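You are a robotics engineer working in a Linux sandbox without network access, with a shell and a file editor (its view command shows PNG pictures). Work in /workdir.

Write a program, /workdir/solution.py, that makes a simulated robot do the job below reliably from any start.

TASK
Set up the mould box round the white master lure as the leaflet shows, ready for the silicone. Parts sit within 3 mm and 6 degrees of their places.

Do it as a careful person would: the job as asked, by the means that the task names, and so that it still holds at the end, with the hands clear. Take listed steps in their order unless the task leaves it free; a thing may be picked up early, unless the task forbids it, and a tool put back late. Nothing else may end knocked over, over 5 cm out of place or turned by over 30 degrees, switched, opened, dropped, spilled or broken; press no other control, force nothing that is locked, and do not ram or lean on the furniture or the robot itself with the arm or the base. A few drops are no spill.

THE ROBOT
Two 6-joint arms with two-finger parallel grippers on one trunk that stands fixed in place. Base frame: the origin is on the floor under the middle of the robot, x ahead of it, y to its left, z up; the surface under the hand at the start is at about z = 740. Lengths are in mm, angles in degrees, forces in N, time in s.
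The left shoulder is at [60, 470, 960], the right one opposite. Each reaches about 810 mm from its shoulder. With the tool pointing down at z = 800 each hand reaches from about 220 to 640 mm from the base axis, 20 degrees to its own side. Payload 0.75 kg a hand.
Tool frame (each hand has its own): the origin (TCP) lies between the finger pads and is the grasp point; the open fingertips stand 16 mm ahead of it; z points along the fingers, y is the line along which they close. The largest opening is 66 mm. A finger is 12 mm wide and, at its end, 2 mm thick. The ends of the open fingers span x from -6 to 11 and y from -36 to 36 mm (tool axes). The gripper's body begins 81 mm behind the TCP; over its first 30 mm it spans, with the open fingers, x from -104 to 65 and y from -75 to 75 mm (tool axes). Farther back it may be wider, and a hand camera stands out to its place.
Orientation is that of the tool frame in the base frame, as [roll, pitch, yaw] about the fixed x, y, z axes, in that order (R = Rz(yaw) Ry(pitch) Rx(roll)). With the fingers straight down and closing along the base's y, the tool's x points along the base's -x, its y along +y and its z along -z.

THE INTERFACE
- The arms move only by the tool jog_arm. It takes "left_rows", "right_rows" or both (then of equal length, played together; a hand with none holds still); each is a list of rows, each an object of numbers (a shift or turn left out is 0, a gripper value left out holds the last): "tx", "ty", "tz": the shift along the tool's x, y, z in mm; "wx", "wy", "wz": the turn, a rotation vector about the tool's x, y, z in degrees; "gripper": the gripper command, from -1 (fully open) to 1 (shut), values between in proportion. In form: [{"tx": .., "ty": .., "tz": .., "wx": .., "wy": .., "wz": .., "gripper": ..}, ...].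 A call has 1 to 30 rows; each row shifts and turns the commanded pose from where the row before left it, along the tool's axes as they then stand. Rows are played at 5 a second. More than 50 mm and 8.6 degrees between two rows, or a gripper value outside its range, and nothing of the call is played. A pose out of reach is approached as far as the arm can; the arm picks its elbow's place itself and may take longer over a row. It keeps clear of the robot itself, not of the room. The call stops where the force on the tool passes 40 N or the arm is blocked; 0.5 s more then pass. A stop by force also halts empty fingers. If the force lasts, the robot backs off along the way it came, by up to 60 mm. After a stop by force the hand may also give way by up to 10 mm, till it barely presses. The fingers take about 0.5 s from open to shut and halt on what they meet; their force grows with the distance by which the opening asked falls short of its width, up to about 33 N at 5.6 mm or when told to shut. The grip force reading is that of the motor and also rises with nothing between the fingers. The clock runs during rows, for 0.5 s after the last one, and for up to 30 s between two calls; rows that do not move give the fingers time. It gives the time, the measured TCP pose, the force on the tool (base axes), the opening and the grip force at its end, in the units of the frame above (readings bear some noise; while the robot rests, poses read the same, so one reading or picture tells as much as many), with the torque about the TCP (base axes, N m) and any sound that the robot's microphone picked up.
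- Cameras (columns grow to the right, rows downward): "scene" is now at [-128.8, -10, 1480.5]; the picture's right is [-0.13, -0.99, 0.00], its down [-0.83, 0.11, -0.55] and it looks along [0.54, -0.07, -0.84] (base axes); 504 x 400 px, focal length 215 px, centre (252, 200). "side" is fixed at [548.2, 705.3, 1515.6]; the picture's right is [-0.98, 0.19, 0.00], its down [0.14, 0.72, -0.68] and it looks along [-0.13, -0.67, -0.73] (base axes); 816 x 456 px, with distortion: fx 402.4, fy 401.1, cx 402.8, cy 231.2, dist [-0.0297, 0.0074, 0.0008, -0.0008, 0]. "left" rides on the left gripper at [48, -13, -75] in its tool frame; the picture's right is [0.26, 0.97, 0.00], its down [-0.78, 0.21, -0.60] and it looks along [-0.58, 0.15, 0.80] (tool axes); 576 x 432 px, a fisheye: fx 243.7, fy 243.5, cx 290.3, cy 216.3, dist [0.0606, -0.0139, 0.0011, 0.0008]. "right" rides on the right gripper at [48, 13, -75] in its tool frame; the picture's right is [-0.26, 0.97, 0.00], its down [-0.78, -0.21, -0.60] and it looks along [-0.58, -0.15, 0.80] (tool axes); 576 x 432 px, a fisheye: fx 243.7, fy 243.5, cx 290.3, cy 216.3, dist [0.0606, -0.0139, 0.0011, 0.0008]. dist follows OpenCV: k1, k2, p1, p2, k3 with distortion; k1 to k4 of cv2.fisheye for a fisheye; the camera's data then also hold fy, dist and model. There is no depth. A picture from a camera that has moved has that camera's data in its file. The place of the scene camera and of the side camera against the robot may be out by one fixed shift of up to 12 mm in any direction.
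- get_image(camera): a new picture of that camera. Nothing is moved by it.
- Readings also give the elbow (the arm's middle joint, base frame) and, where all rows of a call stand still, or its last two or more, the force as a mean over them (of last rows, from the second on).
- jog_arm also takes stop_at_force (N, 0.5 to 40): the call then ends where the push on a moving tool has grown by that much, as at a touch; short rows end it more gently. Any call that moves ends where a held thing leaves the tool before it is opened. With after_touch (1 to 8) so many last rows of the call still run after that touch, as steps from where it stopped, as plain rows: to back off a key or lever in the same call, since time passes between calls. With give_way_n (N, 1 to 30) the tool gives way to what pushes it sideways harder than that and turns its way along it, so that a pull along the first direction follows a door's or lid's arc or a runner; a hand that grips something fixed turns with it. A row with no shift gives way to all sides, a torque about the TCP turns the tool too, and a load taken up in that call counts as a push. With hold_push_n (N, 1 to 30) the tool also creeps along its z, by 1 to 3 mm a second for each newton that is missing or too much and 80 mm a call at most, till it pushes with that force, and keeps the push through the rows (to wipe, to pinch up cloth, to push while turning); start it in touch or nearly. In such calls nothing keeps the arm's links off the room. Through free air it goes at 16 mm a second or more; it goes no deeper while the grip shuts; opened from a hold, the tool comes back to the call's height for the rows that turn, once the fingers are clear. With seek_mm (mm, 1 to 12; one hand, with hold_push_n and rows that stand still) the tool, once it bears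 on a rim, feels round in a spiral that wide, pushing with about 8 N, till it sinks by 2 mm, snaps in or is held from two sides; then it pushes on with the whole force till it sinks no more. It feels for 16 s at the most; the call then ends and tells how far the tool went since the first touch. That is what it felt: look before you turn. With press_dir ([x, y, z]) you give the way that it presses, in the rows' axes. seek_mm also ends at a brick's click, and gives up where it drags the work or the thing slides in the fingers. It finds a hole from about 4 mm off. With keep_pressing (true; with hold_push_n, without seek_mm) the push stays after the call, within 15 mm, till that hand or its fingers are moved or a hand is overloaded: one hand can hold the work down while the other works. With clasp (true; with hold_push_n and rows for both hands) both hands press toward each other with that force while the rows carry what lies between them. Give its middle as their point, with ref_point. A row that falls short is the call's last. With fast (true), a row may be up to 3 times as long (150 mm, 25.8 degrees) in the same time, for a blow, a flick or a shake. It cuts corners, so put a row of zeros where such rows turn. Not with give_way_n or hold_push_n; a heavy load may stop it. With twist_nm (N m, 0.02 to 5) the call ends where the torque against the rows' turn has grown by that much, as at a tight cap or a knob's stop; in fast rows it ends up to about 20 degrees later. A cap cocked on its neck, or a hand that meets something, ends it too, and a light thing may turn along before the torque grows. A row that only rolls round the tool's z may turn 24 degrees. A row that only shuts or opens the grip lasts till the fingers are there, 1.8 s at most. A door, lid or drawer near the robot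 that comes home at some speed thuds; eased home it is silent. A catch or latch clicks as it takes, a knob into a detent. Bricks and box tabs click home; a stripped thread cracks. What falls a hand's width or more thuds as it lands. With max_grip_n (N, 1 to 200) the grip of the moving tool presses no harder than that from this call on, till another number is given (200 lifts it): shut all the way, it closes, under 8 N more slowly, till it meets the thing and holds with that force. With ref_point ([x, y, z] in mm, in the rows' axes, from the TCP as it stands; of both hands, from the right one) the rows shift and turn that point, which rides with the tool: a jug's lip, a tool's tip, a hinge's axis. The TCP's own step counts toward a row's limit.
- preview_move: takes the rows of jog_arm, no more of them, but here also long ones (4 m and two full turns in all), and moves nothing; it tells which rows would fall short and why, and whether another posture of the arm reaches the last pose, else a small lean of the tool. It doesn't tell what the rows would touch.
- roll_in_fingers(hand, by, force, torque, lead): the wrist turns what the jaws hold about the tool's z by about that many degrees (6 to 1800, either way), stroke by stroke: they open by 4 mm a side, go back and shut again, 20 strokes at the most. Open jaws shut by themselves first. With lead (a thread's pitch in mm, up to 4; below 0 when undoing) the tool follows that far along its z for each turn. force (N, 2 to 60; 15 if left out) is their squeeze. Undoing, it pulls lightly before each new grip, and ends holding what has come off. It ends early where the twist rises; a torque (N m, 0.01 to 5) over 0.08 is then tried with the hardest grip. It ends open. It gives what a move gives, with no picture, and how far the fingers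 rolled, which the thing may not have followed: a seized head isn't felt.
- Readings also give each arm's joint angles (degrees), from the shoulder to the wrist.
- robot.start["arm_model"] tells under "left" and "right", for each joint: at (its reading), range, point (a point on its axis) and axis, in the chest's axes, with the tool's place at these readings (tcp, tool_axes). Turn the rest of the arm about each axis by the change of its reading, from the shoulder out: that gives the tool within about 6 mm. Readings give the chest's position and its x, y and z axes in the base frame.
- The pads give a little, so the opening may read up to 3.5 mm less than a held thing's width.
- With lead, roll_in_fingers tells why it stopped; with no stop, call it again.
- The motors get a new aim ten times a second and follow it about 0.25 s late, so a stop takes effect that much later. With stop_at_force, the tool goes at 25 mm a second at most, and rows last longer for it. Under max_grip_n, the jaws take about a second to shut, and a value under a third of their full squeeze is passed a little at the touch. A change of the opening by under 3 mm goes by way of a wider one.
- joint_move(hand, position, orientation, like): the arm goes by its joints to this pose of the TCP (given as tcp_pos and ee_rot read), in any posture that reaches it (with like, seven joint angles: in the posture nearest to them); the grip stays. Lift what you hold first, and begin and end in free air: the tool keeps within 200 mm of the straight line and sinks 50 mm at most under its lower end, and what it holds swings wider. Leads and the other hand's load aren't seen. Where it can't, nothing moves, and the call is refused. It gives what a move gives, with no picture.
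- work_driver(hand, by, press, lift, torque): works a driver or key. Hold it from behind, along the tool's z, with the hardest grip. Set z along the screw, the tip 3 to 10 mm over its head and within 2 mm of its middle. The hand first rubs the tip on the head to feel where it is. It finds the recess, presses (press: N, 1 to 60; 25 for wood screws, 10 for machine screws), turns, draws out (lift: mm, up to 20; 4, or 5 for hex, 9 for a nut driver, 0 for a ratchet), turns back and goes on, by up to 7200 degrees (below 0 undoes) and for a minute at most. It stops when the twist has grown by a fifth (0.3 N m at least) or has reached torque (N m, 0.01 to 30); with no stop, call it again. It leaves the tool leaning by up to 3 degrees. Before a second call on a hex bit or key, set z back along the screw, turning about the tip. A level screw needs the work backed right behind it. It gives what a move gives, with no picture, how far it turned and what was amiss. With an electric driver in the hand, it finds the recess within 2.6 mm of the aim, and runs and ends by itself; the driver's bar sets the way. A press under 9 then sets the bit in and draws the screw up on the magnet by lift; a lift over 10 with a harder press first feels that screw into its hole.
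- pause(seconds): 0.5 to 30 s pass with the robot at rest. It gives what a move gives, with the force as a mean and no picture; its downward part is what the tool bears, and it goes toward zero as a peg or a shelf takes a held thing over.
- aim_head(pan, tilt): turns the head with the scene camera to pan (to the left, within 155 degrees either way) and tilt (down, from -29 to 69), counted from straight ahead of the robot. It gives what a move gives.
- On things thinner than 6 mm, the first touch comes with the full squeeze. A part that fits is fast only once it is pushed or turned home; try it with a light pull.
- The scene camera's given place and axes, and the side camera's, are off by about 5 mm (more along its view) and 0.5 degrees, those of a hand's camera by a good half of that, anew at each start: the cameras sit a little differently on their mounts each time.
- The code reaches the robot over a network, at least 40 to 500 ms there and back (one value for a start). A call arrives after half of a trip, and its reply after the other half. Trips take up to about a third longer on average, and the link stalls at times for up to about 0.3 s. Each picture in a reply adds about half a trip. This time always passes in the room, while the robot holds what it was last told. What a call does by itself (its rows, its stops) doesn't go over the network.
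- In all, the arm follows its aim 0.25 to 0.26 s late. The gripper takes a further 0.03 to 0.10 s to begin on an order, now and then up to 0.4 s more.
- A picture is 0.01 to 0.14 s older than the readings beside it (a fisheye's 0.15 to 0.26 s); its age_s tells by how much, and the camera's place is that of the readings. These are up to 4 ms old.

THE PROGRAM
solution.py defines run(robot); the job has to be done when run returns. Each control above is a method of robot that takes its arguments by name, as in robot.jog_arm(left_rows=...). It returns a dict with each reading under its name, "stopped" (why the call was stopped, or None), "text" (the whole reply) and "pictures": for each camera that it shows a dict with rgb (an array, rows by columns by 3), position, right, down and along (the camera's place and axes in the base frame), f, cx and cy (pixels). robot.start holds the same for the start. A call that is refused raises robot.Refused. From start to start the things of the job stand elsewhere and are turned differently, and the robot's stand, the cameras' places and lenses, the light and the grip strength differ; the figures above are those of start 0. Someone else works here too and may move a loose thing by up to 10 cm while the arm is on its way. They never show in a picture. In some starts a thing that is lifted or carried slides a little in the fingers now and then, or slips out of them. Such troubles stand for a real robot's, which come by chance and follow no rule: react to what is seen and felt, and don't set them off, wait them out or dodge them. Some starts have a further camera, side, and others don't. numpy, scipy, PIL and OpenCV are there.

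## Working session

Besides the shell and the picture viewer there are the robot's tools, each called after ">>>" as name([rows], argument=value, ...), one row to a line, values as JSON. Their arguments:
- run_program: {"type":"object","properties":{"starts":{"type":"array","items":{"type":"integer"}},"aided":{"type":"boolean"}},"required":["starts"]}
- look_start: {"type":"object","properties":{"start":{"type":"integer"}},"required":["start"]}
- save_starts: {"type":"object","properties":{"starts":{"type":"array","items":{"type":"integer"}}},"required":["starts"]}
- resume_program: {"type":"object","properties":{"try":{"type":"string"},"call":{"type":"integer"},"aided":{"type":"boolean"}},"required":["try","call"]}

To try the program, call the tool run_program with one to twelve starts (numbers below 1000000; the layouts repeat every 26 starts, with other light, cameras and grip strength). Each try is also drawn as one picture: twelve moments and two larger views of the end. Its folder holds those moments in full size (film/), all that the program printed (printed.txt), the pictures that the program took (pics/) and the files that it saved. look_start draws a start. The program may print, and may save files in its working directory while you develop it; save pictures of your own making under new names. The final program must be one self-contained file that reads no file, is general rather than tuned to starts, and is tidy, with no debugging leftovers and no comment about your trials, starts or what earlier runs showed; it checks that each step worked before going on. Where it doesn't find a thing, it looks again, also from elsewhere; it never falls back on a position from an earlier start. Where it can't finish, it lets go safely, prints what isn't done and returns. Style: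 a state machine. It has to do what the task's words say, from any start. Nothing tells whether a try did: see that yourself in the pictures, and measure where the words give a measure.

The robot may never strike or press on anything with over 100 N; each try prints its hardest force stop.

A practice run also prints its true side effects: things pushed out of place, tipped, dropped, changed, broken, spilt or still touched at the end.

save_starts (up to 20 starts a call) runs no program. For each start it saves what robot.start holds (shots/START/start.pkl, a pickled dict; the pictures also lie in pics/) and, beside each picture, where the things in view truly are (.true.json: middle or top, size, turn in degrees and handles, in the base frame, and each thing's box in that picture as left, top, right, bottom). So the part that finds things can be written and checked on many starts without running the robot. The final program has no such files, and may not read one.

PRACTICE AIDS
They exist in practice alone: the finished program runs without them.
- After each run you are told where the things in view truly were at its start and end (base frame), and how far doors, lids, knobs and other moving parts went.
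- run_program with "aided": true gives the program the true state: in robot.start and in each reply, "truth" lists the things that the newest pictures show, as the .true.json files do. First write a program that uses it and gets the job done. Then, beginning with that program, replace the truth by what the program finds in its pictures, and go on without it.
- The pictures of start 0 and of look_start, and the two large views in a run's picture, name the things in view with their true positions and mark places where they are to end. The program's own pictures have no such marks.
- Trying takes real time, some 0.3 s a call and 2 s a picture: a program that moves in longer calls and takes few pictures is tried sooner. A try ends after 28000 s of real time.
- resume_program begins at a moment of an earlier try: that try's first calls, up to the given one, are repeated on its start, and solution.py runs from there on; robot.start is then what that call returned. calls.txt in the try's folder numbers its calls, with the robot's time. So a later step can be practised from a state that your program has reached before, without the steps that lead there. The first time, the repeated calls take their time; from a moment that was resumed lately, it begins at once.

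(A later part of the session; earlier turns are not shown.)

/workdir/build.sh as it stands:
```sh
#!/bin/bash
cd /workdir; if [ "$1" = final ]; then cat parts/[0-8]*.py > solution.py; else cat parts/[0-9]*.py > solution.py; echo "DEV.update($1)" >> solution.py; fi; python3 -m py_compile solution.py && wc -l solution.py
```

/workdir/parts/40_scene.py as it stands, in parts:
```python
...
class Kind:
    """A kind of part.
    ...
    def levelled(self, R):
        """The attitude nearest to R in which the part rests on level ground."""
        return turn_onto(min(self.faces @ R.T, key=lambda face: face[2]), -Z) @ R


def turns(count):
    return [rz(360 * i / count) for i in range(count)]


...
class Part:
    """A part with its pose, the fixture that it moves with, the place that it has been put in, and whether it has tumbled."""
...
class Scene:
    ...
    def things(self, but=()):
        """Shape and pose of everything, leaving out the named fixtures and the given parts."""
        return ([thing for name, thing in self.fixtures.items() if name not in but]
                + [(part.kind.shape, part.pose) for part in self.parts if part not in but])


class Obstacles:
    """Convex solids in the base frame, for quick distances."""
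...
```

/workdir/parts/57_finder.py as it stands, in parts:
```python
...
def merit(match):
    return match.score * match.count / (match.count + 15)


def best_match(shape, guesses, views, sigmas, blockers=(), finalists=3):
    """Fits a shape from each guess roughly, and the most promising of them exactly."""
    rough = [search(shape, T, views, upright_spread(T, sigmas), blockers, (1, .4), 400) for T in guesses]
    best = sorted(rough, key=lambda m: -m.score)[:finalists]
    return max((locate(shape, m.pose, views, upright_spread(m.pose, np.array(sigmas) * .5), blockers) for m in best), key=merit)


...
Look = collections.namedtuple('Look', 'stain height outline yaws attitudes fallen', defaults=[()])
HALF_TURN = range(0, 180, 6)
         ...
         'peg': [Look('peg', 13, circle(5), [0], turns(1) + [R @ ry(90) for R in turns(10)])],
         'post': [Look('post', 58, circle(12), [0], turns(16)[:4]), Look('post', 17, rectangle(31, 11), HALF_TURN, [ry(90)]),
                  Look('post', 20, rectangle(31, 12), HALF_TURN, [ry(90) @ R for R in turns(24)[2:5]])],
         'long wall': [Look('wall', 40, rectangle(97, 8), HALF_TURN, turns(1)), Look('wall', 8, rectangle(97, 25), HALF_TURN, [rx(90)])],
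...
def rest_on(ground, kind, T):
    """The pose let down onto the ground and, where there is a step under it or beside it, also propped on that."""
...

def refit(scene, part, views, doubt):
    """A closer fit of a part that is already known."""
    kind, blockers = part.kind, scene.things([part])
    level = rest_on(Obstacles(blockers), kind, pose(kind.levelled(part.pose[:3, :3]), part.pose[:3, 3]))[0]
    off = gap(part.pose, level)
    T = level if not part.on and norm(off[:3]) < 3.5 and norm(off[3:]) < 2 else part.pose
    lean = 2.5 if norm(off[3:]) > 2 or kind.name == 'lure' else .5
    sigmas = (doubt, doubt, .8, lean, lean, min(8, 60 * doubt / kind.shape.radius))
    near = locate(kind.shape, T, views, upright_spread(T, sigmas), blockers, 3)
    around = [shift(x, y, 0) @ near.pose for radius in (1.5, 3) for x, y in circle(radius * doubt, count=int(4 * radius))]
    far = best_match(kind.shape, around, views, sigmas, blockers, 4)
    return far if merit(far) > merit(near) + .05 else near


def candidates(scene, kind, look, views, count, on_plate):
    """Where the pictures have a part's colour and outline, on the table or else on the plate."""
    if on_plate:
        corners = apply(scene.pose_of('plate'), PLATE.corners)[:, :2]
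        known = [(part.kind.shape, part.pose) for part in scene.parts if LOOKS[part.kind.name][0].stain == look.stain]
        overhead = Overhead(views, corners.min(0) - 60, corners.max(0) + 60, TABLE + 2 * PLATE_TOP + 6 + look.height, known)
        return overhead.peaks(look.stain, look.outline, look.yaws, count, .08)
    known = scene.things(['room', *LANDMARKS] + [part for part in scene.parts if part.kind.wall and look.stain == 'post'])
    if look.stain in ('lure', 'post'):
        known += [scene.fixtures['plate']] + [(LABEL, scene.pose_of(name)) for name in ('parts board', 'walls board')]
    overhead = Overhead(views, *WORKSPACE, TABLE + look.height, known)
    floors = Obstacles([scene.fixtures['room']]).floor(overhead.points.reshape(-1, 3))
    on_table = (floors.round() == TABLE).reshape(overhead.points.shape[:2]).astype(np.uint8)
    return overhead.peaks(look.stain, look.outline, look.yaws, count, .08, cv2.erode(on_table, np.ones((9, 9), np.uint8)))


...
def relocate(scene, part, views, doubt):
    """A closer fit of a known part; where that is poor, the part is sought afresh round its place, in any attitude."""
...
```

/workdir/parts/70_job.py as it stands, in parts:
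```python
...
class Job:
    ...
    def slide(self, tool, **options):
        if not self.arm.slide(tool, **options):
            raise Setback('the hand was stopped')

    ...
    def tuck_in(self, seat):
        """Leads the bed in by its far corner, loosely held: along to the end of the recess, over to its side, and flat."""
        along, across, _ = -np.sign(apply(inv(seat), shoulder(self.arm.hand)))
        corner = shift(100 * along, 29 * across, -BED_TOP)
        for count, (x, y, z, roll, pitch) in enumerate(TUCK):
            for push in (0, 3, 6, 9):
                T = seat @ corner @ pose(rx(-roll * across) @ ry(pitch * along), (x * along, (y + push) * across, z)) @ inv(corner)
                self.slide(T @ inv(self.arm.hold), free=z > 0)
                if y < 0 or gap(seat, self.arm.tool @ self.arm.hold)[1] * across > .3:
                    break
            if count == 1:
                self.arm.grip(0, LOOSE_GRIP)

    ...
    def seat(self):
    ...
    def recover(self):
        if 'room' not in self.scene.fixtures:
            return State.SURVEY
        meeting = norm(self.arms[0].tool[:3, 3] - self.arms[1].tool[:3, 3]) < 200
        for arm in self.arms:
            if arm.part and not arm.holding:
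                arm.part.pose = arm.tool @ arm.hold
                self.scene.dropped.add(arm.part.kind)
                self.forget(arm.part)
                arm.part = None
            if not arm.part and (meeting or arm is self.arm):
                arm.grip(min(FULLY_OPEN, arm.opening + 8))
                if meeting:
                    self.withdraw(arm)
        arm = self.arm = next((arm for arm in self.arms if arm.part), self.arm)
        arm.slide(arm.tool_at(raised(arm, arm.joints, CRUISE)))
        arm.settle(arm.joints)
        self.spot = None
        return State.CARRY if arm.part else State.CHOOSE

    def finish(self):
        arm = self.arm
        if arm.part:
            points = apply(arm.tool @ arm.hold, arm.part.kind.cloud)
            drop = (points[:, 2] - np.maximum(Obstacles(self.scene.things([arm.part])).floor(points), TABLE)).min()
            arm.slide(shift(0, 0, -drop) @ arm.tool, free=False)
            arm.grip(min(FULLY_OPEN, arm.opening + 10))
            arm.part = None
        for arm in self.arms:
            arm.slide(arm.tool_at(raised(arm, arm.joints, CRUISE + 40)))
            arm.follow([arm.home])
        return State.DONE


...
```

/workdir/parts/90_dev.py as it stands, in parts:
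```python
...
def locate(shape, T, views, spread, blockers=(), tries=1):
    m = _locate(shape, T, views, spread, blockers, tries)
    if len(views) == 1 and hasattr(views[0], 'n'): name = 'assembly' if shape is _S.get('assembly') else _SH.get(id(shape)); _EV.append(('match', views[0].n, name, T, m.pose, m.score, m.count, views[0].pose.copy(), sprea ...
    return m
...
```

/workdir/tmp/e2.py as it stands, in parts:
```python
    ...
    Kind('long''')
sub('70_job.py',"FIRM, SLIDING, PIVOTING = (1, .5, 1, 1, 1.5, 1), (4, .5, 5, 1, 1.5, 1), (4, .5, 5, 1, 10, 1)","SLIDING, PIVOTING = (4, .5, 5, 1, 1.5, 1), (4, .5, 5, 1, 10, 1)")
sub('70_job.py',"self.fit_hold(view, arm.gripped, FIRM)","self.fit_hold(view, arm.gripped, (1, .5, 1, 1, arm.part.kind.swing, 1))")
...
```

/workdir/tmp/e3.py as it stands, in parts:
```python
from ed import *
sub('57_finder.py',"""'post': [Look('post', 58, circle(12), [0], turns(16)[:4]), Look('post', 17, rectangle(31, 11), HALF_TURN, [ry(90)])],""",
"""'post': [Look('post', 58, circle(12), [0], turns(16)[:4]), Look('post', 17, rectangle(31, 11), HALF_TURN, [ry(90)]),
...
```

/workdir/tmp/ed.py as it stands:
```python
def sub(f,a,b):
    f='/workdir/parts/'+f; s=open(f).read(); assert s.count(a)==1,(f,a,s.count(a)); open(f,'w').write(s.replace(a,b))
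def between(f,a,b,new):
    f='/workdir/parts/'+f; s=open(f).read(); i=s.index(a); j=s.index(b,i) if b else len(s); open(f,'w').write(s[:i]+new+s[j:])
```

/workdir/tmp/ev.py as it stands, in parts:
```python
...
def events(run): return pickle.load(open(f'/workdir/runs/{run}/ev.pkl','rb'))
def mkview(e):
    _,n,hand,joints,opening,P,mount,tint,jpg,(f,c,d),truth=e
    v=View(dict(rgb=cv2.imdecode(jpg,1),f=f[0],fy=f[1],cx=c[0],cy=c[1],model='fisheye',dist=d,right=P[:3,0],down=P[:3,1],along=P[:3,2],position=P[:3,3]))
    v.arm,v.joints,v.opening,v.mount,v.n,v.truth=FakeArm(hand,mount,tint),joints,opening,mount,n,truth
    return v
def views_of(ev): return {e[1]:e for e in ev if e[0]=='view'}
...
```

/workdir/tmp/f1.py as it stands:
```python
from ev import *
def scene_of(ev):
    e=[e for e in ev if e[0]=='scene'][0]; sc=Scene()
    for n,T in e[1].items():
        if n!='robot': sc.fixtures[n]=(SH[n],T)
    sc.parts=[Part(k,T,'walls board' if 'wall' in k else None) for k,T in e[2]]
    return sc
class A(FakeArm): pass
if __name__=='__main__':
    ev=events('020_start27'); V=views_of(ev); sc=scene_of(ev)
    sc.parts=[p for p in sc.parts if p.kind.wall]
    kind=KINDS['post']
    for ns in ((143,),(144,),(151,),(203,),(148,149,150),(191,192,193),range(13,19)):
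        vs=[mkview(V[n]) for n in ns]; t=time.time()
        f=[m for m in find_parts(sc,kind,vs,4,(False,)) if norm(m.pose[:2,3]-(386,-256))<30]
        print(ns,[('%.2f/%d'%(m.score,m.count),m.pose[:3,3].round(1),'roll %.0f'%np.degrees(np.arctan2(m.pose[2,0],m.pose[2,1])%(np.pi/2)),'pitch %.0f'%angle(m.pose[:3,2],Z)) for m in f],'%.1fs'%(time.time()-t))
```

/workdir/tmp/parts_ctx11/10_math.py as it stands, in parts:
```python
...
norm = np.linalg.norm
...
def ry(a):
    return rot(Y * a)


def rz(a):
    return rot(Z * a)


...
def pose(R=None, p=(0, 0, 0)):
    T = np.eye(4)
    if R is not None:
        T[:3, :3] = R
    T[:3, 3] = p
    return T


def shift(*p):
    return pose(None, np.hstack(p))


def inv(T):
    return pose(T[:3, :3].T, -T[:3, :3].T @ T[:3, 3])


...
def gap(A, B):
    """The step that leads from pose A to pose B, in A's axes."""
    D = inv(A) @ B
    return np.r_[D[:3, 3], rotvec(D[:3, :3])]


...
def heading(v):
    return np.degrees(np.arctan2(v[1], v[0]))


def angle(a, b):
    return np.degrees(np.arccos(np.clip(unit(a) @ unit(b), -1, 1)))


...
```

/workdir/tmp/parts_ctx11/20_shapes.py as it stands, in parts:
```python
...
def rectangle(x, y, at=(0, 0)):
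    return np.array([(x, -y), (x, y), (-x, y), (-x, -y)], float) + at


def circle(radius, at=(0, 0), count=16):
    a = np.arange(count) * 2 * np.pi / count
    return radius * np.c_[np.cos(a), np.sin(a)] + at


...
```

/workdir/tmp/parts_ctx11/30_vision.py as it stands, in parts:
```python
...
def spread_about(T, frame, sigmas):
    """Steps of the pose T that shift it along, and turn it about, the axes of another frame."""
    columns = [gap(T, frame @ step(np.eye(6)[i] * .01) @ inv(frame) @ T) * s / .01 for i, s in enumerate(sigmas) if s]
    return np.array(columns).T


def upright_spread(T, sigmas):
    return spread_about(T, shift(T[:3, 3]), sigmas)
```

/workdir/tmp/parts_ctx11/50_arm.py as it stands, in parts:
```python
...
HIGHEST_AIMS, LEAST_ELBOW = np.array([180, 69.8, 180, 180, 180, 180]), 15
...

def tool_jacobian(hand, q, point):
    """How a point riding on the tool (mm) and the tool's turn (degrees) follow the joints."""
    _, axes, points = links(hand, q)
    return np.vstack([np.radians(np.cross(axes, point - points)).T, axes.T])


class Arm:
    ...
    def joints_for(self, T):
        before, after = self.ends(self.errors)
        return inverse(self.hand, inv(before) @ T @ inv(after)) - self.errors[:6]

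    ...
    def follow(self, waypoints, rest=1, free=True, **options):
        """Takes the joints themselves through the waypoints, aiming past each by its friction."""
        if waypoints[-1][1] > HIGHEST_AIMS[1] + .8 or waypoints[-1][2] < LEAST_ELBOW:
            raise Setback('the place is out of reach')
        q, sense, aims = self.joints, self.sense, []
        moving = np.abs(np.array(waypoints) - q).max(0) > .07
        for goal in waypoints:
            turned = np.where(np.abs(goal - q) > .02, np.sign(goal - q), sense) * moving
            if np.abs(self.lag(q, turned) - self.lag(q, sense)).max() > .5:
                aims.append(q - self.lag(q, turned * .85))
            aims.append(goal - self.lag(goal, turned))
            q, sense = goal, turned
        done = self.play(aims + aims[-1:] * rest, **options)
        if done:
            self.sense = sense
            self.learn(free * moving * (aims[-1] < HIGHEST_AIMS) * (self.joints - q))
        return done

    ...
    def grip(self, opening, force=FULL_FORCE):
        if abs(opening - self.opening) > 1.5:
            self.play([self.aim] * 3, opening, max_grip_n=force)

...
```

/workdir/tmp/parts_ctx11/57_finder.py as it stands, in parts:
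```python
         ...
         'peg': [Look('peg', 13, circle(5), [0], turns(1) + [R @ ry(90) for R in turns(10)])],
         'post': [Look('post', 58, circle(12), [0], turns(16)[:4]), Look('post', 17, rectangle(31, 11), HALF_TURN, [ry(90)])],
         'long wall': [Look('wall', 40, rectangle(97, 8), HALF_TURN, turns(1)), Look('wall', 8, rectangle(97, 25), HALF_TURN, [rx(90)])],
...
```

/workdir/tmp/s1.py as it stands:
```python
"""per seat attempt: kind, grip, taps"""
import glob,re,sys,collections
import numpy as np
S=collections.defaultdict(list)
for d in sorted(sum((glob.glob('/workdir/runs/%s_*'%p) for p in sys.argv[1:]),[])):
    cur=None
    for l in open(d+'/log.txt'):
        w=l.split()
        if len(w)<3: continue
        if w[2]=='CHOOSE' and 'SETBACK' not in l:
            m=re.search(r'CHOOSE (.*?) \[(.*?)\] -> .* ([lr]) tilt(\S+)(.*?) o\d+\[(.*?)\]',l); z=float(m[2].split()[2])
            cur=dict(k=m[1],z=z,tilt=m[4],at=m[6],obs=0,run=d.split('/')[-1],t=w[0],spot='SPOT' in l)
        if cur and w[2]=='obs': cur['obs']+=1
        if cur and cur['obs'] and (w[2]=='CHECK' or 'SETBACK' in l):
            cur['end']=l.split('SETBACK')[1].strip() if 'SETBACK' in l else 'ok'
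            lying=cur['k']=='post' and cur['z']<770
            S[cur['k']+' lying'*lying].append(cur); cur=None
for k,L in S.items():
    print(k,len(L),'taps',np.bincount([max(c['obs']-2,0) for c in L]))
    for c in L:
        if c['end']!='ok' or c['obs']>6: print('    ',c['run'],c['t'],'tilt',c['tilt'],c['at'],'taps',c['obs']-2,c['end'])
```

View /workdir/tmp/a.png

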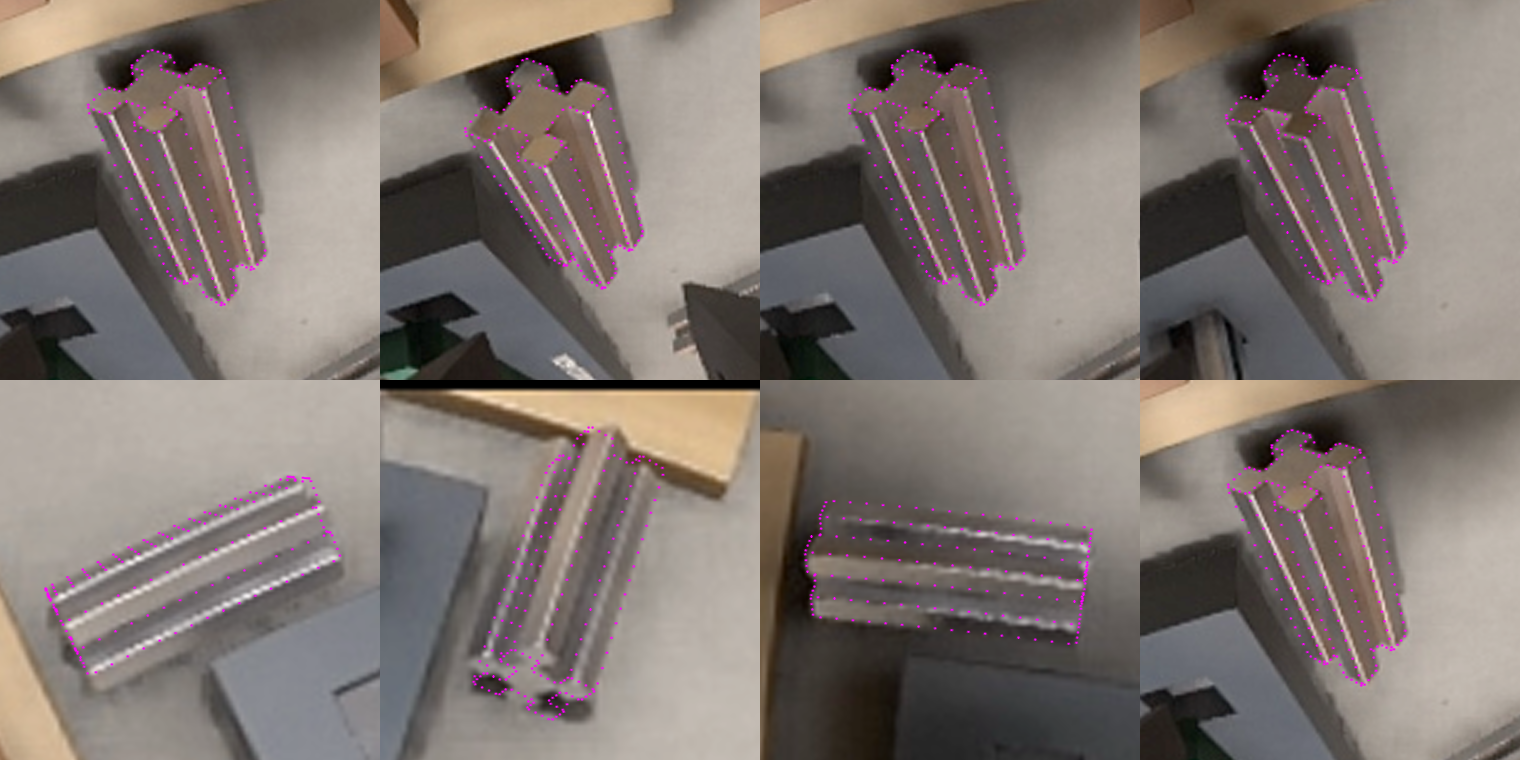

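```bash
cd /workdir/tmp && cat > e4.py <<'E'
from ed import *
sub('57_finder.py',""", Look('post', 17, rectangle(31, 11), HALF_TURN, [ry(90)]),
                  Look('post', 20, rectangle(31, 12), HALF_TURN, [ry(90) @ R for R in turns(24)[2:5]])],""",""", Look('post', 17, rectangle(31, 11), HALF_TURN, [ry(90)])],""")
between('57_finder.py','def refit(','def candidates(','''def refit(scene, part, views, doubt):
    """A closer fit of a part that is already known; a lying post may also prove to lean on a corner."""
    kind, blockers = part.kind, scene.things([part])
    ground = Obstacles(blockers)
    level = rest_on(ground, kind, pose(kind.levelled(part.pose[:3, :3]), part.pose[:3, 3]))[0]
    off = gap(part.pose, level)
    T = level if not part.on and norm(off[:3]) < 3.5 and norm(off[3:]) < 2 else part.pose
    lean = 2.5 if norm(off[3:]) > 2 or kind.name == 'lure' else .5
    sigmas = (doubt, doubt, .8, lean, lean, min(8, 60 * doubt / kind.shape.radius))
    near = locate(kind.shape, T, views, upright_spread(T, sigmas), blockers, 3)
    around = [shift(x, y, 0) @ near.pose for radius in (1.5, 3) for x, y in circle(radius * doubt, count=int(4 * radius))]
    rivals = [best_match(kind.shape, around, views, sigmas, blockers, 4)]
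    if kind.name == 'post' and abs(T[2, 2]) < .5 and near.score < .7:
        rolled = [rest_on(ground, kind, level @ pose(rz(roll), along * Z))[0] for roll in (22, 45, 68) for along in (-5, 0, 5)]
        rivals += [locate(kind.shape, R, views, spread_about(R, R, (2, 2, 2.5, 2, 2, 5)), blockers, 3) for R in rolled]
    return max([near] + [rival for rival in rivals if merit(rival) > merit(near) + .05], key=merit)


''')
E
python3 e4.py; cat > f3.py <<'E'
from f1 import *
ev=events('020_start27'); V=views_of(ev); sc=scene_of(ev); sc.parts=[p for p in sc.parts if p.kind.wall]
for n in (143,144,151,203):
  for at in ((384.4,-255.8,749.5),(386,-262,749.8),(387,-253,749.8)):
    p=Part('post',pose(rz(90)@ry(90),at)); sc.parts=sc.parts[:4]+[p]; t=time.time()
    b=relocate(sc,p,[mkview(V[n])],3.5); print(n,'%.2f'%b.score,b.pose[:3,3],'roll %.0f'%np.degrees(np.arctan2(b.pose[2,0],b.pose[2,1])%(np.pi/2)),'yaw %.0f pitch %.0f'%(heading(b.pose[:,2]),angle(b.pose[:3,2],Z)),'%.1fs'%(time.time()-t))
E
python3 f3.py; cat p1.py
```

```text
143 0.68 [ 385.52 -257.09  753.53] roll 46 yaw 89 pitch 90 4.1s
143 0.69 [ 385.52 -257.17  753.61] roll 46 yaw 89 pitch 90 4.2s
143 0.68 [ 385.5  -257.28  753.71] roll 46 yaw 89 pitch 90 4.2s
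144 0.78 [ 385.18 -257.76  753.62] roll 46 yaw 89 pitch 90 1.1s
144 0.77 [ 385.28 -257.04  753.24] roll 46 yaw 89 pitch 89 1.1s
144 0.77 [ 385.27 -257.17  753.31] roll 46 yaw 89 pitch 90 1.1s
151 0.70 [ 386.71 -256.71  753.89] roll 46 yaw 91 pitch 90 4.6s
151 0.70 [ 386.71 -256.78  753.95] roll 46 yaw 91 pitch 90 4.4s
151 0.69 [ 386.7  -256.85  754.02] roll 46 yaw 91 pitch 90 4.2s
203 0.76 [ 386.55 -255.83  752.76] roll 47 yaw 90 pitch 89 1.0s
203 0.71 [ 386.64 -257.36  754.28] roll 46 yaw 90 pitch 90 1.0s
203 0.74 [ 386.62 -256.35  753.29] roll 47 yaw 90 pitch 89 1.0s
from off import *
import json
from scipy.spatial.transform import Rotation
def truth(s):
    T={}
    for c in ['side','scene','left','right']:
        for t in json.load(open(f'/workdir/shots/{s}/pics/000_{c}.true.json'))['things']: T[(t['name'],tuple(t['centre']))]=t
    return list(T.values())
KN={'parting bed':'bed','master lure':'lure','sprue wedge':'wedge','brass key peg':'peg','grooved corner post':'post','long mould wall':'long wall','short mould wall':'short wall'}
def tpose(t): return pose(rz(t['yaw'])@(ry(90) if t['tilt']>60 else np.eye(3)),t['centre'])
def scene_of(s):
    T=truth(s); sc=Scene(); pl=[t for t in T if t['name']=='mould plate'][0]
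    if os.path.exists('fix%d.pkl'%s):
        F=pickle.load(open('fix%d.pkl'%s,'rb')); sc.fixtures|={n:(dict(LANDMARKS,room=ROOM,leaflet=LEAFLET)[n],F[n][1]) for n in F}
    else:
        L=[t for t in T if 'long' in t['name']]; L.sort(key=lambda t:t['centre'][0]); y=L[0]['yaw']+90
        sc.fixtures|={'room':(ROOM,shift(247,-720,740)),'walls board':(WALLS_BOARD,pose(rz(y),(*L[0]['centre'][:2],749))@shift(-50,0,0))}
    sc.fixtures['plate']=(PLATE,pose(rz(pl['yaw']),(*pl['centre'][:2],TABLE+PLATE_TOP)))
    sc.parts=[Part(KN[t['name']],tpose(t)) for t in T if t['name'] in KN]
    return sc
def desc(x):
    d=apply(x.grip,TIP); return '%s%d@%d'%(x.arm.hand[0],angle(x.grip[:3,2],-Z)*np.sign(-x.grip[0,2]+1e-9),d[0])+('s%.0f'%norm(x.askew) if x.askew.any() else '')
def carry_out(sc,arms,e):
    """follows an errand as the job would; returns a description"""
    part,place,stop=e.part,e.place,e.take; txt=desc(stop); passed=e.passed
    if e.spot is not None: part.pose=e.spot; return txt+'v',False
    around=Obstacles(sc.things([part]))
    for _ in range(3):
        direct=not passed and Station(part.kind,sc.seats(place),[stop.arm],around,LEAVING,stop).cheapest()
        if direct: part.pose=direct.pose; part.place,place.part=place,part; return txt,True
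        other=[a for a in arms if a is not stop.arm][0]
        cost,_,give,take=plan_hand_over(sc,part,[(0,stop)],other,Station(part.kind,sc.seats(place),arms,around,LEAVING))
        if not give: break
        stop.arm.joints=stop.arm.joints_for(give.tool); stop.arm.part,stop.arm.hold,stop.arm.opening=part,inv(give.grip),give.width; other.joints=other.home.copy(); other.opening=take.opening
        try: route(sc.things([part])+stop.arm.things(),other,other.joints_for(drawn_back(other,take.tool)[1]))
        except Setback: txt+=' NOROUTE'
        stop.arm.part=None; stop.arm.joints=stop.arm.joints_for(drawn_back(stop.arm,give.tool)[1]); stop.arm.opening=give.opening
        other.joints=other.joints_for(take.tool); other.part,other.hold=part,inv(take.grip)
        try: route(sc.things([part])+other.things(),stop.arm,stop.arm.home)
        except Setback: txt+=' NOHOME'
        other.part=None
        stop,passed=take,False; txt+='>%s(%.0f)'%(desc(take),cost)
    part.pose=sc.seats(place)[0]; part.place,place.part=place,part; return txt+' STUCK',True
if __name__=='__main__':
  st=pickle.load(open('/workdir/shots/0/start.pkl','rb')); arms=[Arm(Fake(st),h) for h in HANDS]
  for s in map(int,sys.argv[1:]):
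    sc=scene_of(s); txt=[]; t0=time.time()
    for places in sc.steps:
        k=places[0].kind; w=[]
        while any(p.part is None for p in places):
            loose=[p for p in sc.parts if p.kind is k and not p.place]; free=[p for p in places if p.part is None]
            e=plan(sc,arms,loose,free) or plan_clearing(sc,arms,loose[0])
            if e is None or len(w)>12: w.append('NONE'); loose[0].pose=sc.seats(free[0])[0]; loose[0].place,free[0].part=free[0],loose[0]; continue
            d,done=carry_out(sc,arms,e); w.append(('CLEAR-' if not e.place else '')+(d if k.wall else d[0]+'v'*(not done)+'>'*d.count('>')))
        txt.append(k.name[:4]+' '+' '.join(w))
    print(s,'%.0fs'%(time.time()-t0),' | '.join(txt),flush=True)
```

```bash
cd /workdir/tmp && cat > e5.py <<'E'
from ed import *
sub('50_arm.py','''def tool_jacobian(''','''def within_reach(q):
    return q[1] < HIGHEST_AIMS[1] + .8 and q[2] > LEAST_ELBOW


def tool_jacobian(''')
sub('50_arm.py',"if waypoints[-1][1] > HIGHEST_AIMS[1] + .8 or waypoints[-1][2] < LEAST_ELBOW:","if not within_reach(waypoints[-1]):")
sub('70_job.py','''                self.slide(T @ inv(self.arm.hold), free=z > 0)
                if y < 0''','''                if z > 0 or within_reach(self.arm.joints_for(T @ inv(self.arm.hold))):
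                    self.slide(T @ inv(self.arm.hold), free=z > 0)
                if y < 0''')
sub('70_job.py','''            if not arm.part and (meeting or arm is self.arm):
''','''            if arm.part:
                arm.grip(0)
            elif meeting or arm is self.arm:
''')
E
python3 e5.py; cd ..; awk '$1>1060 && $1<1230' runs/020_start30/log.txt | cut -c1-190 | grep -v "hover" | head -90
```

```text
1062.0 c521     sink  [ 0.0  0.4  0.9  0.1 -0.0  0.1] F [2.8, 2.0, 10.3]
1062.0 c522   obs p152 [-0.2 -0.2 -0.3 -0.2  0.0 -0.2] 0.84/249 hold [ 0.9  0.1 -0.3  0.1  0.6 -0.1] 0.77/134 0.76,0.78, o19.4 TRUE [-0.5 -0.2 -0.2] t1
1067.0 c525   judge post True 0.65/159 [-0.2  0.3  0.1  0.5  0.4 -0.2] [0.7 0.3] 0.92/378 TRUE [-0.5 -0.2 -0.2] t0
1067.0 c525 CHECK post CHOOSE p153 0.65/159 TRUE [-0.5 -0.2 -0.2] t0
1067.0 c525 CHOOSE long wall [ 630.6 -388.2  777.0] -> [ 0.0 32.0] r tilt-5 o21[-60   0  10]   cpu 156
1074.5 c528 APPROACH GRASP p154 0.96/226 [ 629.2 -387.7  776.9] [624.0, -393.0, 777.0]
1087.0 c537 GRASP p156 hold [ 0.7 -0.0 -2.9  0.2 -0.3  0.6] 0.88/53 0.99,0.95, o4.1 F 26.0
1091.5 c539   obs p157 [-1.1  1.1 63.7  0.2  0.8  0.6] 0.92/325 hold [ 1.1  0.1 -2.9 -0.3 -0.2  0.3] 0.88/74 0.88,0.88, o4.1 TRUE [-1.0  1.2 63.8] t0
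1093.8 c541   obs p158 [-0.1 -0.4 59.7 -0.5  0.4  0.0] 0.93/300 hold [ 1.2  0.1 -2.8 -0.3  0.2  0.3] 0.92/73 0.90,0.87, o4.1 TRUE [-0.0  0.2 59.8] t0
1095.7 c542     feed [ 3.8  1.6 61.9  0.0 -3.6 -0.0] F [11.5, 9.8, -1.1] o 4.1 26.5
1097.2 c543     feed [ 3.1  0.8 49.8  0.5 -3.6 -0.1] F [-0.1, 0.9, 3.4] o 4.1 26.1
1098.6 c544     feed [ 2.5 -0.2 51.4 -0.1 -3.8  0.0] F [13.1, 8.8, -2.4] o 4.1 26.2
1099.8 c545     feed [-5.5 -0.2 50.4 -0.0 -4.0  0.0] F [10.0, 6.9, -2.8] o 4.1 25.8
1101.2 c546     feed [-3.4 -0.2 44.0 -0.2 -0.1  0.0] F [-11.2, -9.5, -0.1] o 4.1 25.5
1102.4 c547     feed [-0.2  0.4 41.9 -0.2 -0.1 -0.0] F [-10.7, -7.8, -0.4] o 4.1 25.7
1103.6 c549     look p159 hold [ 1.1  0.1 -3.0 -0.5 -0.0  0.3] 0.96/65 0.98,0.98, o4.1 [ 0.0 -0.1 36.0  0.1 -0.0  0.0] TRUE [-0.0  0.2 35.8] t1
1105.7 c551     look p160 hold [ 1.3  0.1 -3.0 -0.5  0.1  0.4] 0.89/62 0.91,0.91, o4.1 [-0.7  0.0 28.0  0.1  0.3  0.0] TRUE [-0.0  0.2 27.8] t1
1107.6 c553     look p161 hold [ 1.0  0.1 -3.1 -0.7  0.1  0.5] 0.89/63 0.90,0.93, o4.1 [ 1.2 -0.4 21.6 -0.1  0.1 -0.1] TRUE [ 1.0  1.2 21.8] t1
1107.6 c553     sink  [ 0.2  1.3 21.6 -0.1 -0.1 -0.1] F [5.3, 3.9, 9.8]
1107.6 c554   obs p162 [-0.1  1.0 22.0  0.3 -0.3  0.1] 0.80/300 hold [ 1.0  0.1 -3.1 -0.7  0.0  0.5] 0.93/63 0.91,0.92, o4.1 TRUE [-0.0  1.2 21.8] t1
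1111.4 c555     feed [ 0.3  0.3 58.5 -0.1 -0.1  0.0] F [-0.6, -0.6, -6.5] o 4.1 26.4
1112.8 c556     feed [ 4.0 -0.1 61.8 -0.2 -3.7  0.1] F [11.7, 9.3, -2.5] o 4.1 25.5
1114.2 c557     feed [ 2.6  0.0 51.3 -0.3 -3.8  0.1] F [1.8, 1.4, 3.2] o 4.1 26.2
1115.5 c558     feed [-4.3  0.3 49.6 -0.0 -3.9  0.0] F [12.8, 9.8, -3.0] o 4.1 26.1
1116.9 c559     feed [-3.7  1.0 43.4  0.2 -0.1  0.0] F [-11.0, -9.5, -0.9] o 4.1 26.0
1118.4 c560     feed [-4.6 -0.4 44.3 -0.1  0.2  0.0] F [-6.6, -5.5, -2.1] o 4.1 25.9
1119.9 c561     feed [ 0.7  0.7 41.2  0.2 -0.1  0.0] F [-10.4, -8.9, -0.6] o 4.1 25.9
1121.3 c563     look p163 hold [ 1.0  0.1 -3.0 -0.5 -0.3  0.2] 0.86/63 0.93,0.94, o4.1 [ 0.0  0.8 35.2  0.0  0.0  0.5] TRUE [-0.0  0.2 33.8] t1
1123.2 c565     look p164 hold [ 0.6  0.1 -3.1 -0.5 -0.2  0.1] 0.88/51 0.94,0.88, o4.1 [ 1.5 -0.3 26.3  0.1  0.1  0.4] TRUE [ 1.0  1.2 24.8] t1
1125.1 c567     look p165 hold [ 0.9  0.1 -3.2 -0.6 -0.2  0.1] 0.86/64 0.91,0.94, o4.1 [ 0.9 -0.6 21.9 -0.1 -0.2  0.1] TRUE [ 1.0  1.2 20.8] t1
1125.1 c567     sink  [ 0.6  1.0 21.9  0.2 -0.1  0.1] F [5.4, 3.7, 11.0]
1125.1 c568   obs p166 [ 0.4 -0.1 22.4  0.7 -0.1  0.1] 0.78/298 hold [ 1.9  0.1 -3.1 -0.7 -0.4  0.1] 0.90/61 0.88,0.94, o4.1 TRUE [ 1.0  1.2 19.8] t1
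1129.0 c569     feed [-0.2 -0.4 58.1  0.0 -0.1 -0.1] F [-1.8, -1.8, -6.0] o 4.1 25.5
1130.4 c570     feed [ 3.3 -0.2 61.3 -0.1 -3.8 -0.1] F [13.1, 10.8, -1.9] o 4.1 26.0
1131.8 c571     feed [ 3.6 -1.3 51.7 -0.2 -3.9 -0.1] F [2.6, 2.7, 3.6] o 4.1 25.8
1133.2 c572     feed [ 3.0 -0.6 51.1 -0.1 -3.8 -0.2] F [4.9, 4.1, 0.6] o 4.1 25.5
1134.6 c573     feed [-3.8  0.4 50.0  0.2 -3.6 -0.2] F [12.8, 10.6, -1.8] o 4.1 26.2
1136.1 c574     feed [-4.9  0.2 43.0 -0.0  0.0 -0.0] F [-11.0, -10.0, 0.1] o 4.1 26.3
1137.3 c575     feed [-0.1  0.7 40.4  0.2  0.3  0.1] F [-10.8, -9.4, -1.0] o 4.1 25.9
1138.7 c577     look p167 hold [ 1.0  0.1 -3.1 -0.5 -0.2  0.1] 0.86/66 0.88,0.92, o4.1 [ 0.7  1.0 35.6 -0.2  0.5  0.2] TRUE [-0.0  1.2 33.8] t2
1140.6 c579     look p168 hold [ 0.6  0.1 -3.2 -0.5 -0.1  0.1] 0.90/50 0.92,0.91, o4.1 [ 1.0 -0.1 27.0  0.3  0.0  0.2] TRUE [ 1.0  1.2 24.8] t2
1142.5 c581     look p169 hold [ 2.0  0.1 -3.1 -0.5 -0.7  0.2] 0.89/61 0.94,0.92, o4.1 [-0.9 -0.1 21.5  0.0 -0.4  0.3] TRUE [ 1.0  1.2 19.8] t2
1142.5 c581     sink  [-0.0 -0.7 21.5  0.4  0.0  0.3] F [3.1, 3.3, 7.5]
1142.5 c582   obs p170 [ 0.3 -0.2 21.0 -0.1 -0.0  0.1] 0.81/291 hold [ 2.0  0.1 -3.1 -0.5 -0.8  0.2] 0.91/59 0.90,0.92, o4.1 TRUE [ 1.0  0.2 18.8] t2
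1146.0 c583     feed [ 0.2  2.1 56.9  0.2  0.0  0.3] F [0.2, -0.3, -6.8] o 4.1 25.8
1147.6 c584     feed [ 3.8  1.1 59.6  0.1 -3.6 -0.1] F [12.7, 9.9, -1.3] o 4.1 26.2
1149.0 c585     feed [ 3.7  0.7 49.7 -0.0 -3.8 -0.0] F [2.3, 1.9, 3.8] o 4.1 25.8
1150.4 c586     feed [-4.5  0.3 48.7  0.3 -3.6 -0.1] F [12.0, 9.8, -1.8] o 4.1 26.0
1151.8 c587     feed [-4.0 -0.1 42.7  0.1  0.2 -0.1] F [-11.2, -9.4, -0.7] o 4.1 26.1
1153.0 c588     feed [ 0.7 -0.0 40.3  0.3 -0.0 -0.1] F [-10.8, -9.8, -0.7] o 4.1 25.6
1154.4 c590     look p171 hold [ 1.1  0.1 -3.0 -0.4 -0.1  0.1] 0.89/72 0.86,0.93, o4.1 [ 1.0 -0.8 33.1  0.1  0.9  0.2] TRUE [ 1.0  1.2 31.8] t2
1156.5 c592     look p172 hold [ 0.7  0.1 -3.1 -0.4 -0.2  0.1] 0.90/51 0.92,0.93, o4.1 [ 1.5 -0.4 27.7 -0.1 -0.2  0.3] TRUE [ 1.0  1.2 26.8] t1
1158.6 c594     look p173 hold [ 0.5  0.1 -3.2 -0.8 -0.1  0.3] 0.90/51 0.92,0.89, o4.1 [ 1.0 -0.5 21.2  0.0  0.1  0.1] TRUE [ 1.0  0.2 19.8] t2
1160.5 c596     look p174 hold [ 0.5  0.2 -3.2 -1.7  0.2 -0.3] 0.96/53 0.98,0.97, o4.1 [ 3.0 -0.6 20.6  0.4  0.1  0.7] TRUE [ 1.0  2.2 17.8] t3
1160.5 c596     sink  [ 0.6  3.0 20.6 -0.1  0.4  0.7] F [5.2, 5.9, 18.1]
1160.5 c597   obs p175 [ 0.5  2.5 20.9  0.2  0.7  1.0] 0.68/298 hold [ 0.5  0.2 -3.2 -1.7  0.2 -0.3] 0.94/53 0.96,0.97, o4.1 TRUE [ 1.0  2.2 17.8] t3
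1164.3 c598     feed [-0.1  0.3 58.1  0.1  0.1  0.2] F [3.5, 1.9, -4.4] o 4.1 25.5
1165.7 c599     feed [ 3.8  0.5 62.7 -0.0 -3.9  0.0] F [12.0, 10.4, -1.9] o 4.1 25.2
1167.3 c600     feed [ 3.9 -1.6 53.1 -0.3 -3.9  0.1] F [2.4, 2.1, 5.0] o 4.1 25.7
1168.7 c601     feed [ 4.2  0.8 51.4  0.2 -4.1 -0.0] F [7.4, 5.9, 2.9] o 4.1 26.0
1170.1 c602     feed [-5.9  2.0 47.9  0.2 -3.7  0.0] F [10.8, 10.5, -1.8] o 4.1 26.3
1171.5 c603     feed [-4.1  3.1 40.3  0.2 -0.1  0.4] F [-9.6, -7.5, 0.1] o 4.1 26.0
1172.9 c604     feed [-4.4  3.3 40.7  0.3 -0.0  0.5] F [-6.2, -3.9, -3.4] o 4.1 26.1
1174.1 c605     feed [-4.4  3.1 41.4  0.3  0.1  0.2] F [1.8, 4.3, -1.6] o 4.1 26.3
1175.5 c606     feed [-3.3  2.1 37.9  0.5  0.6  0.2] F [-6.3, -6.0, -0.5] o 4.1 26.0
1176.9 c608     look p176 hold [ 0.7  0.1 -3.3 -0.5  0.1 -0.0] 0.96/50 0.94,0.94, o4.1 [-2.5  2.4 32.4 -0.9  0.4  0.1] TRUE [-2.0 -2.8 29.8] t3
1179.0 c610     look p177 hold [ 0.6  0.1 -3.4 -0.6  0.1  0.1] 0.94/50 0.94,0.94, o4.1 [-2.0  2.0 24.2  0.4  0.5  0.0] TRUE [-2.0 -1.8 21.8] t3
1181.0 c612     look p178 hold [ 0.5  0.1 -3.4 -0.6  0.2  0.1] 0.98/50 0.98,0.98, o4.1 [-1.4  2.7 20.0  0.2  0.3  0.1] TRUE [-2.0 -1.8 17.8] t3
1182.9 c614     look p179 hold [ 0.3  0.1 -3.4 -2.0  0.4 -0.1] 0.98/54 0.98,0.96, o4.1 [ 0.9  3.6 17.4  1.3  0.2  0.4] TRUE [-3.0  0.2 12.8] t5
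1182.9 c614     sink  [-3.8  1.0 17.4 -0.2  1.3  0.3] F [-0.8, 2.0, 14.3]
1182.9 c615   obs p180 [-4.2  1.6 15.8 -0.7  0.8  0.3] 0.60/318 hold [ 0.1  0.1 -3.4 -2.0  0.5 -0.1] 0.98/52 0.96,0.98, o4.1 TRUE [-3.0  0.2 11.8] t5
1191.9 c620     look p181 hold [-0.2  0.0 -3.3 -2.3  1.2 -1.4] 0.80/54 0.78,0.96, o4.1 [ 2.7  0.3 17.5 -0.4  0.3  1.8] TRUE [ 1.0  0.2 12.8] t7
1191.9 c620     sink  [-0.2  2.7 17.5 -0.3 -0.4  1.8] F [2.3, 5.3, 19.7]
1191.9 c621   obs p182 [-0.2  2.9 17.9 -0.4  0.1  1.7] 0.62/292 hold [-0.3  0.0 -3.0 -2.3  1.2 -1.5] 0.80/53 0.79,0.96, o4.1 TRUE [ 1.0  0.2 12.8] t7
1195.7 c622     feed [-2.7 -1.4 53.1  0.5  0.4 -0.4] F [-0.5, 0.6, -5.8] o 4.1 26.8
1197.2 c623     feed [ 1.2 -2.3 61.2 -0.1 -3.7 -0.7] F [11.4, 8.9, -1.1] o 4.1 25.8
1198.6 c624     feed [ 2.8 -1.9 49.4 -0.3 -3.7 -0.3] F [4.6, 1.3, 9.6] o 4.1 25.7
1200.1 c625     feed [ 3.0 -0.5 49.7  0.1 -3.7 -0.3] F [-2.0, -1.7, -5.5] o 4.1 26.3
1201.5 c626     feed [-5.6 -1.1 50.9 -0.4 -4.0 -0.2] F [10.2, 9.7, 0.1] o 4.1 25.5
1202.9 c627     feed [-4.5 -1.3 44.6 -0.1 -0.2  0.0] F [-9.4, -5.6, 5.7] o 4.1 25.8
1204.1 c628     feed [-3.9 -0.9 44.0 -0.2 -0.0 -0.0] F [-9.1, -7.3, 3.4] o 4.1 26.3
1205.5 c629     feed [-3.9 -0.4 44.2 -0.0  0.0 -0.0] F [-5.0, -2.9, -1.1] o 4.1 25.7
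1206.9 c630     feed [-2.2 -1.3 43.0 -0.1  0.1 -0.4] F [-8.4, -8.3, 6.0] o 4.1 26.4
1208.1 c632     look p183 hold [ 1.8  0.1 -4.5 -0.8 13.2 -0.0] 0.69/54 0.75,0.96, SLID o4.1 [-4.5 -4.8 32.0 -2.1 11.7 -1.8] TRUE [ 5.0 -3.8 32.8] t12
1210.6 c634     look p184 hold [ 1.8  0.1 -5.3 -1.0 24.9  0.6] 0.59/64 0.60,0.95, SLID o4.1 [-0.4 -5.9 32.8 -1.5 10.8 -1.4] TRUE [ 6.0  0.2 31.8] t12
1210.6 c634     sink  [  5.7  -0.5  32.8 -10.8  -1.6  -1.4] F [7.0, 4.2, 10.3]
1210.6 c635   obs p185 [  5.7  -0.7  32.5 -11.0  -1.7  -1.4] 0.69/363 hold [ 1.9  0.1 -5.3 -1.0 25.2  0.6] 0.95/76 0.95,0.95, o4.1 TRUE [ 6.0  0.2 31.8] t12
1210.6 c635 SEAT SETBACK the long wall has slid in the fingers p185
1215.8 c637 RECOVER CARRY p185
1218.3 c639   obs p186 [-0.9 -5.6 57.9 -1.1  0.2 -0.2] 0.76/345 hold [ 1.9  0.1 -5.4 -0.5 25.2  0.4] 0.96/82 0.96,0.96, o4.1 TRUE [-0.0 -4.8 58.8] t1
```

```bash
cd /workdir; awk '$1>970 && $1<1090' runs/020_start34/log.txt | cut -c1-190 | head -50
```

```text
 971.0 c542     sink  [ 0.7  0.8  0.4  0.0 -0.1 -0.1] F [1.7, 2.5, 4.5]
 971.0 c543   obs p158 [ 0.4  0.9  0.9 -0.1 -0.2 -0.1] 0.68/300 hold [ 0.4 -0.1 -1.8 -0.0 -0.3  0.5] 1.00/30 1.00,1.00, o4.1 TRUE [-0.1  1.0  0.8] t1
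 975.2 c546   judge long wall True 1.00/150 [ 0.4  0.5  0.3 -0.1  0.0  0.2] [0.8 0.4] 0.81/490 TRUE [-0.1  1.0  0.8] t0
 975.2 c546 CHECK long wall CHOOSE p159 1.00/150 TRUE [-0.1  1.0  0.8] t0
 975.2 c546 CHOOSE short wall [ 435.2 -419.3  777.0] -> [103.0   0.0] r tilt-40 o21[16  0 10]  PASS cpu 163
 984.9 c549 APPROACH GRASP p160 0.96/94 [ 434.9 -418.7  777.1] [438.0, -418.0, 777.0]
 995.5 c558 GRASP p162 hold [ 1.4 -0.1 -0.2  0.0  1.0  0.3] 0.94/79 0.96,0.96, o4.0 F 25.8
1000.9 c559 CARRY HAND_OVER r tilt-67 o19[17  0  9] [347.0 -24.1 919.3] l tilt-22 o19[ 0  0 10]
1000.9 c560     look p163 hold [ 14.0   0.1   9.7   0.0 -63.9   0.4] 0.94/80 0.91,0.91, o4.0
1022.1 c574     look p166 hold [2.6 0.0 0.3 0.0 0.7 0.1] 0.84/63 0.84,0.85, o4.0
1022.1 c574 HAND_OVER CARRY p166
1031.2 c577   obs p167 [-1.3 -0.4 65.1 -0.4 -0.5  0.6] 0.85/500 hold [ 2.4 -0.1  0.3  0.2  0.3 -0.7] 0.88/63 0.88,0.90, o4.0 TRUE [ 0.5  1.2 62.8] t1
1033.0 c579   obs p168 [-0.6  0.1 61.9  0.1  0.2  0.2] 0.85/500 hold [ 2.4 -0.2  0.3  0.3  0.4 -0.6] 0.85/63 0.90,0.88, o4.0 TRUE [ 1.5  1.2 59.8] t0
1035.2 c580     feed [  1.5  -0.4  60.4   0.1 -12.0  -0.0] F [8.5, -12.2, -0.3] o 4.0 25.8
1036.4 c581     feed [  2.4  -1.1  55.0  -0.2 -12.2   0.2] F [2.3, -2.6, 5.2] o 4.0 25.9
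1037.5 c582     feed [  3.2  -1.7  54.5  -0.3 -12.8  -0.1] F [2.7, -3.7, 9.3] o 4.0 25.9
1038.6 c583     feed [  0.2  -1.6  51.8  -0.2 -12.4  -0.3] F [0.9, -1.2, 9.3] o 4.0 26.7
1039.8 c584     feed [-10.0  -1.3  50.1  -0.4 -12.1  -0.0] F [7.7, -8.9, 0.7] o 4.0 26.2
1041.5 c585     feed [-4.9 -2.3 52.4 -0.6 -0.5 -0.1] F [-10.9, 10.1, 8.9] o 4.0 26.0
1042.5 c586     feed [-4.6 -2.8 51.6 -0.5 -0.3 -0.0] F [-11.1, 10.2, 8.6] o 4.0 26.2
1043.8 c587     feed [-4.7 -2.9 48.5 -0.5 -0.2 -0.2] F [-8.8, 6.4, 9.9] o 4.1 26.2
1043.8 c588   obs p169 [  1.4  -1.4  43.4  -1.5 -16.1   0.1] 0.67/477 hold [  2.0  -0.1   4.7  -0.3 -15.4  -0.4] 0.61/55 0.62,0.93, SLID o4.1 TRUE [ 2.5 -0.8 42.8] t19
1043.8 c588 SEAT SETBACK the short wall has slid in the fingers p169
1047.2 c590 RECOVER CARRY p169
1049.9 c592   obs p170 [-1.2  0.5 58.8 -1.0  0.3  0.1] 0.85/500 hold [  2.1  -0.2   4.8   0.1 -15.5  -0.7] 0.81/57 0.81,0.86, o4.0 TRUE [ 0.5  0.2 58.8] t4
1051.7 c594   obs p171 [-1.6  0.5 56.3  0.0 -0.1  0.1] 0.80/500 hold [  1.9  -0.2   5.0   0.3 -15.7  -0.6] 0.79/56 0.83,0.97, o4.0 TRUE [ 0.5  1.2 56.8] t5
1053.7 c595     feed [ -0.6  -1.0  63.8  -0.3 -12.0  -0.2] F [12.1, -13.2, -0.2] o 4.0 26.2
1055.1 c596     feed [ -0.9  -0.3  49.0  -0.1 -12.0  -0.2] F [2.9, -2.4, 2.9] o 4.0 25.7
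1056.4 c597     feed [ -8.6  -0.3  49.5  -0.2 -11.9   0.0] F [12.0, -13.1, 0.1] o 4.0 26.3
1057.8 c598     feed [-5.9  0.2 43.6  0.2  0.3  0.1] F [-12.9, 13.4, 0.0] o 4.0 26.2
1058.8 c599     feed [-2.1 -0.2 41.9  0.3  0.4  0.3] F [-14.8, 13.3, -0.2] o 4.0 26.0
1060.1 c601     look p172 hold [  2.0  -0.3   4.9   0.3 -15.6  -0.6] 0.94/44 0.94,0.98, o4.0 [-1.1 -0.4 38.6  0.0  0.3 -0.0] TRUE [ 0.5  0.2 39.8] t4
1061.8 c603     look p173 hold [  2.0  -0.3   4.8   0.4 -15.5  -0.6] 0.89/36 0.89,0.89, o4.0 [-2.0  0.7 25.3  0.1  0.4  0.2] TRUE [ 0.5  1.2 25.8] t4
1063.3 c605     look p174 hold [  1.9  -0.2   4.8   0.4 -15.7  -0.8] 0.97/32 0.90,1.00, o4.0 [-1.5  0.7 18.5 -0.0  0.0  0.1] TRUE [ 0.5  1.2 19.8] t4
1064.8 c607     look p175 hold [  1.9  -0.3   4.8   0.5 -15.5  -0.7] 1.00/27 1.00,1.00, o4.0 [-1.6  0.3 11.0 -0.1  0.3 -0.0] TRUE [ 0.5  1.2 11.8] t4
1066.5 c608     sink  [-2.1 -1.1  1.3 -0.0  0.4 -0.1] F [-2.1, 0.6, 9.0]
1066.5 c609   obs p176 [-1.9  0.3  1.2  1.3  0.0 -0.1] 0.76/354 hold [  2.0  -0.1   4.7  -0.3 -15.4  -0.5] 1.00/8 1.00,0.90, o4.0 TRUE [-0.5  0.2  1.8] t4
1071.1 c612   judge short wall True 0.97/41 [ 0.1  0.6  0.3 -0.3 -0.0  0.2] [0.6 0.3] 0.86/500 TRUE [-0.5  1.2  0.8] t0
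1071.1 c612 CHECK short wall CHOOSE p177 0.97/41 TRUE [-0.5  1.2  0.8] t0
```

```bash
cd /workdir/tmp && export OMP_NUM_THREADS=1 OPENBLAS_NUM_THREADS=1; (timeout 550 python3 p1.py 1 2 4 8 11 16 > /tmp/pa.txt 2>&1 &); timeout 550 python3 p1.py 18 21 22 23 24 25 > /tmp/pb.txt 2>&1; sleep 20; cat /tmp/pa.txt /tmp/pb.txt | cut -c1-260
```

```text
1 12s bed l | lure lv r | wedg l | peg lv lv l l r r | post rv r l r r | long r0@-60 r0@-60 | shor r-15@0 r0@0
2 13s bed l | lure lv r | wedg l | peg lv lv l l r r | post rv r l r r | long r0@-60 r0@-60 | shor r-5@0 r0@0
4 13s bed l | lure lv r | wedg l | peg lv l l r r | post r r r r | long r0@-60 r0@-60 | shor r-25@0 r0@0
8 8s bed r | lure l | wedg l | peg l r l l | post rv l r r r | long r-5@-60 r0@-60 | shor r45@16>l-20@0(2) r0@0
11 25s bed lv r | lure lv r | wedg r | peg lv l l r r | post rv l l r r | long r-10@-60 r0@-60 | shor r35@16>l-20@0(3) r0@0
16 20s bed l | lure l | wedg lv r | peg lv r l r l | post r l r r | long r-10@-60 r0@-60 | shor r45@16>l-20@0(2) r0@0
18 17s bed lv r | lure r | wedg lv r | peg lv l l l r | post rv r l r r | long r-15@-60 r-5@-60 | shor r45@16>l-20@0(2) r0@0
21 10s bed l | lure lv r | wedg lv r | peg l l l l | post r r r r | long r-30@-60>l-20@-60(1) r0@-60 | shor r-20@0 r-5@0
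22 13s bed lv r | lure lv r | wedg lv r | peg lv l l r r | post rv r r r r | long r5@-60s8 r-15@-60 | shor r-25@0 r0@0
23 12s bed l | lure lv r | wedg lv r | peg l l l r | post r l r r | long r-15@-60 r0@-60 | shor r-35@0 r0@0
24 17s bed lv r | lure lv r | wedg r | peg l l r r | post rv rv l r r r | long r-10@-60 r-5@-60 | shor r20@16>l-35@0(7) r0@0
25 8s bed r | lure l | wedg lv r | peg lv r l l r | post r r r r | long r-10@-60 r0@-60 | shor r-20@0 r0@0
```

```bash
cd /workdir && ./build.sh "limit=2000"
```

```text
2438 solution.py
```

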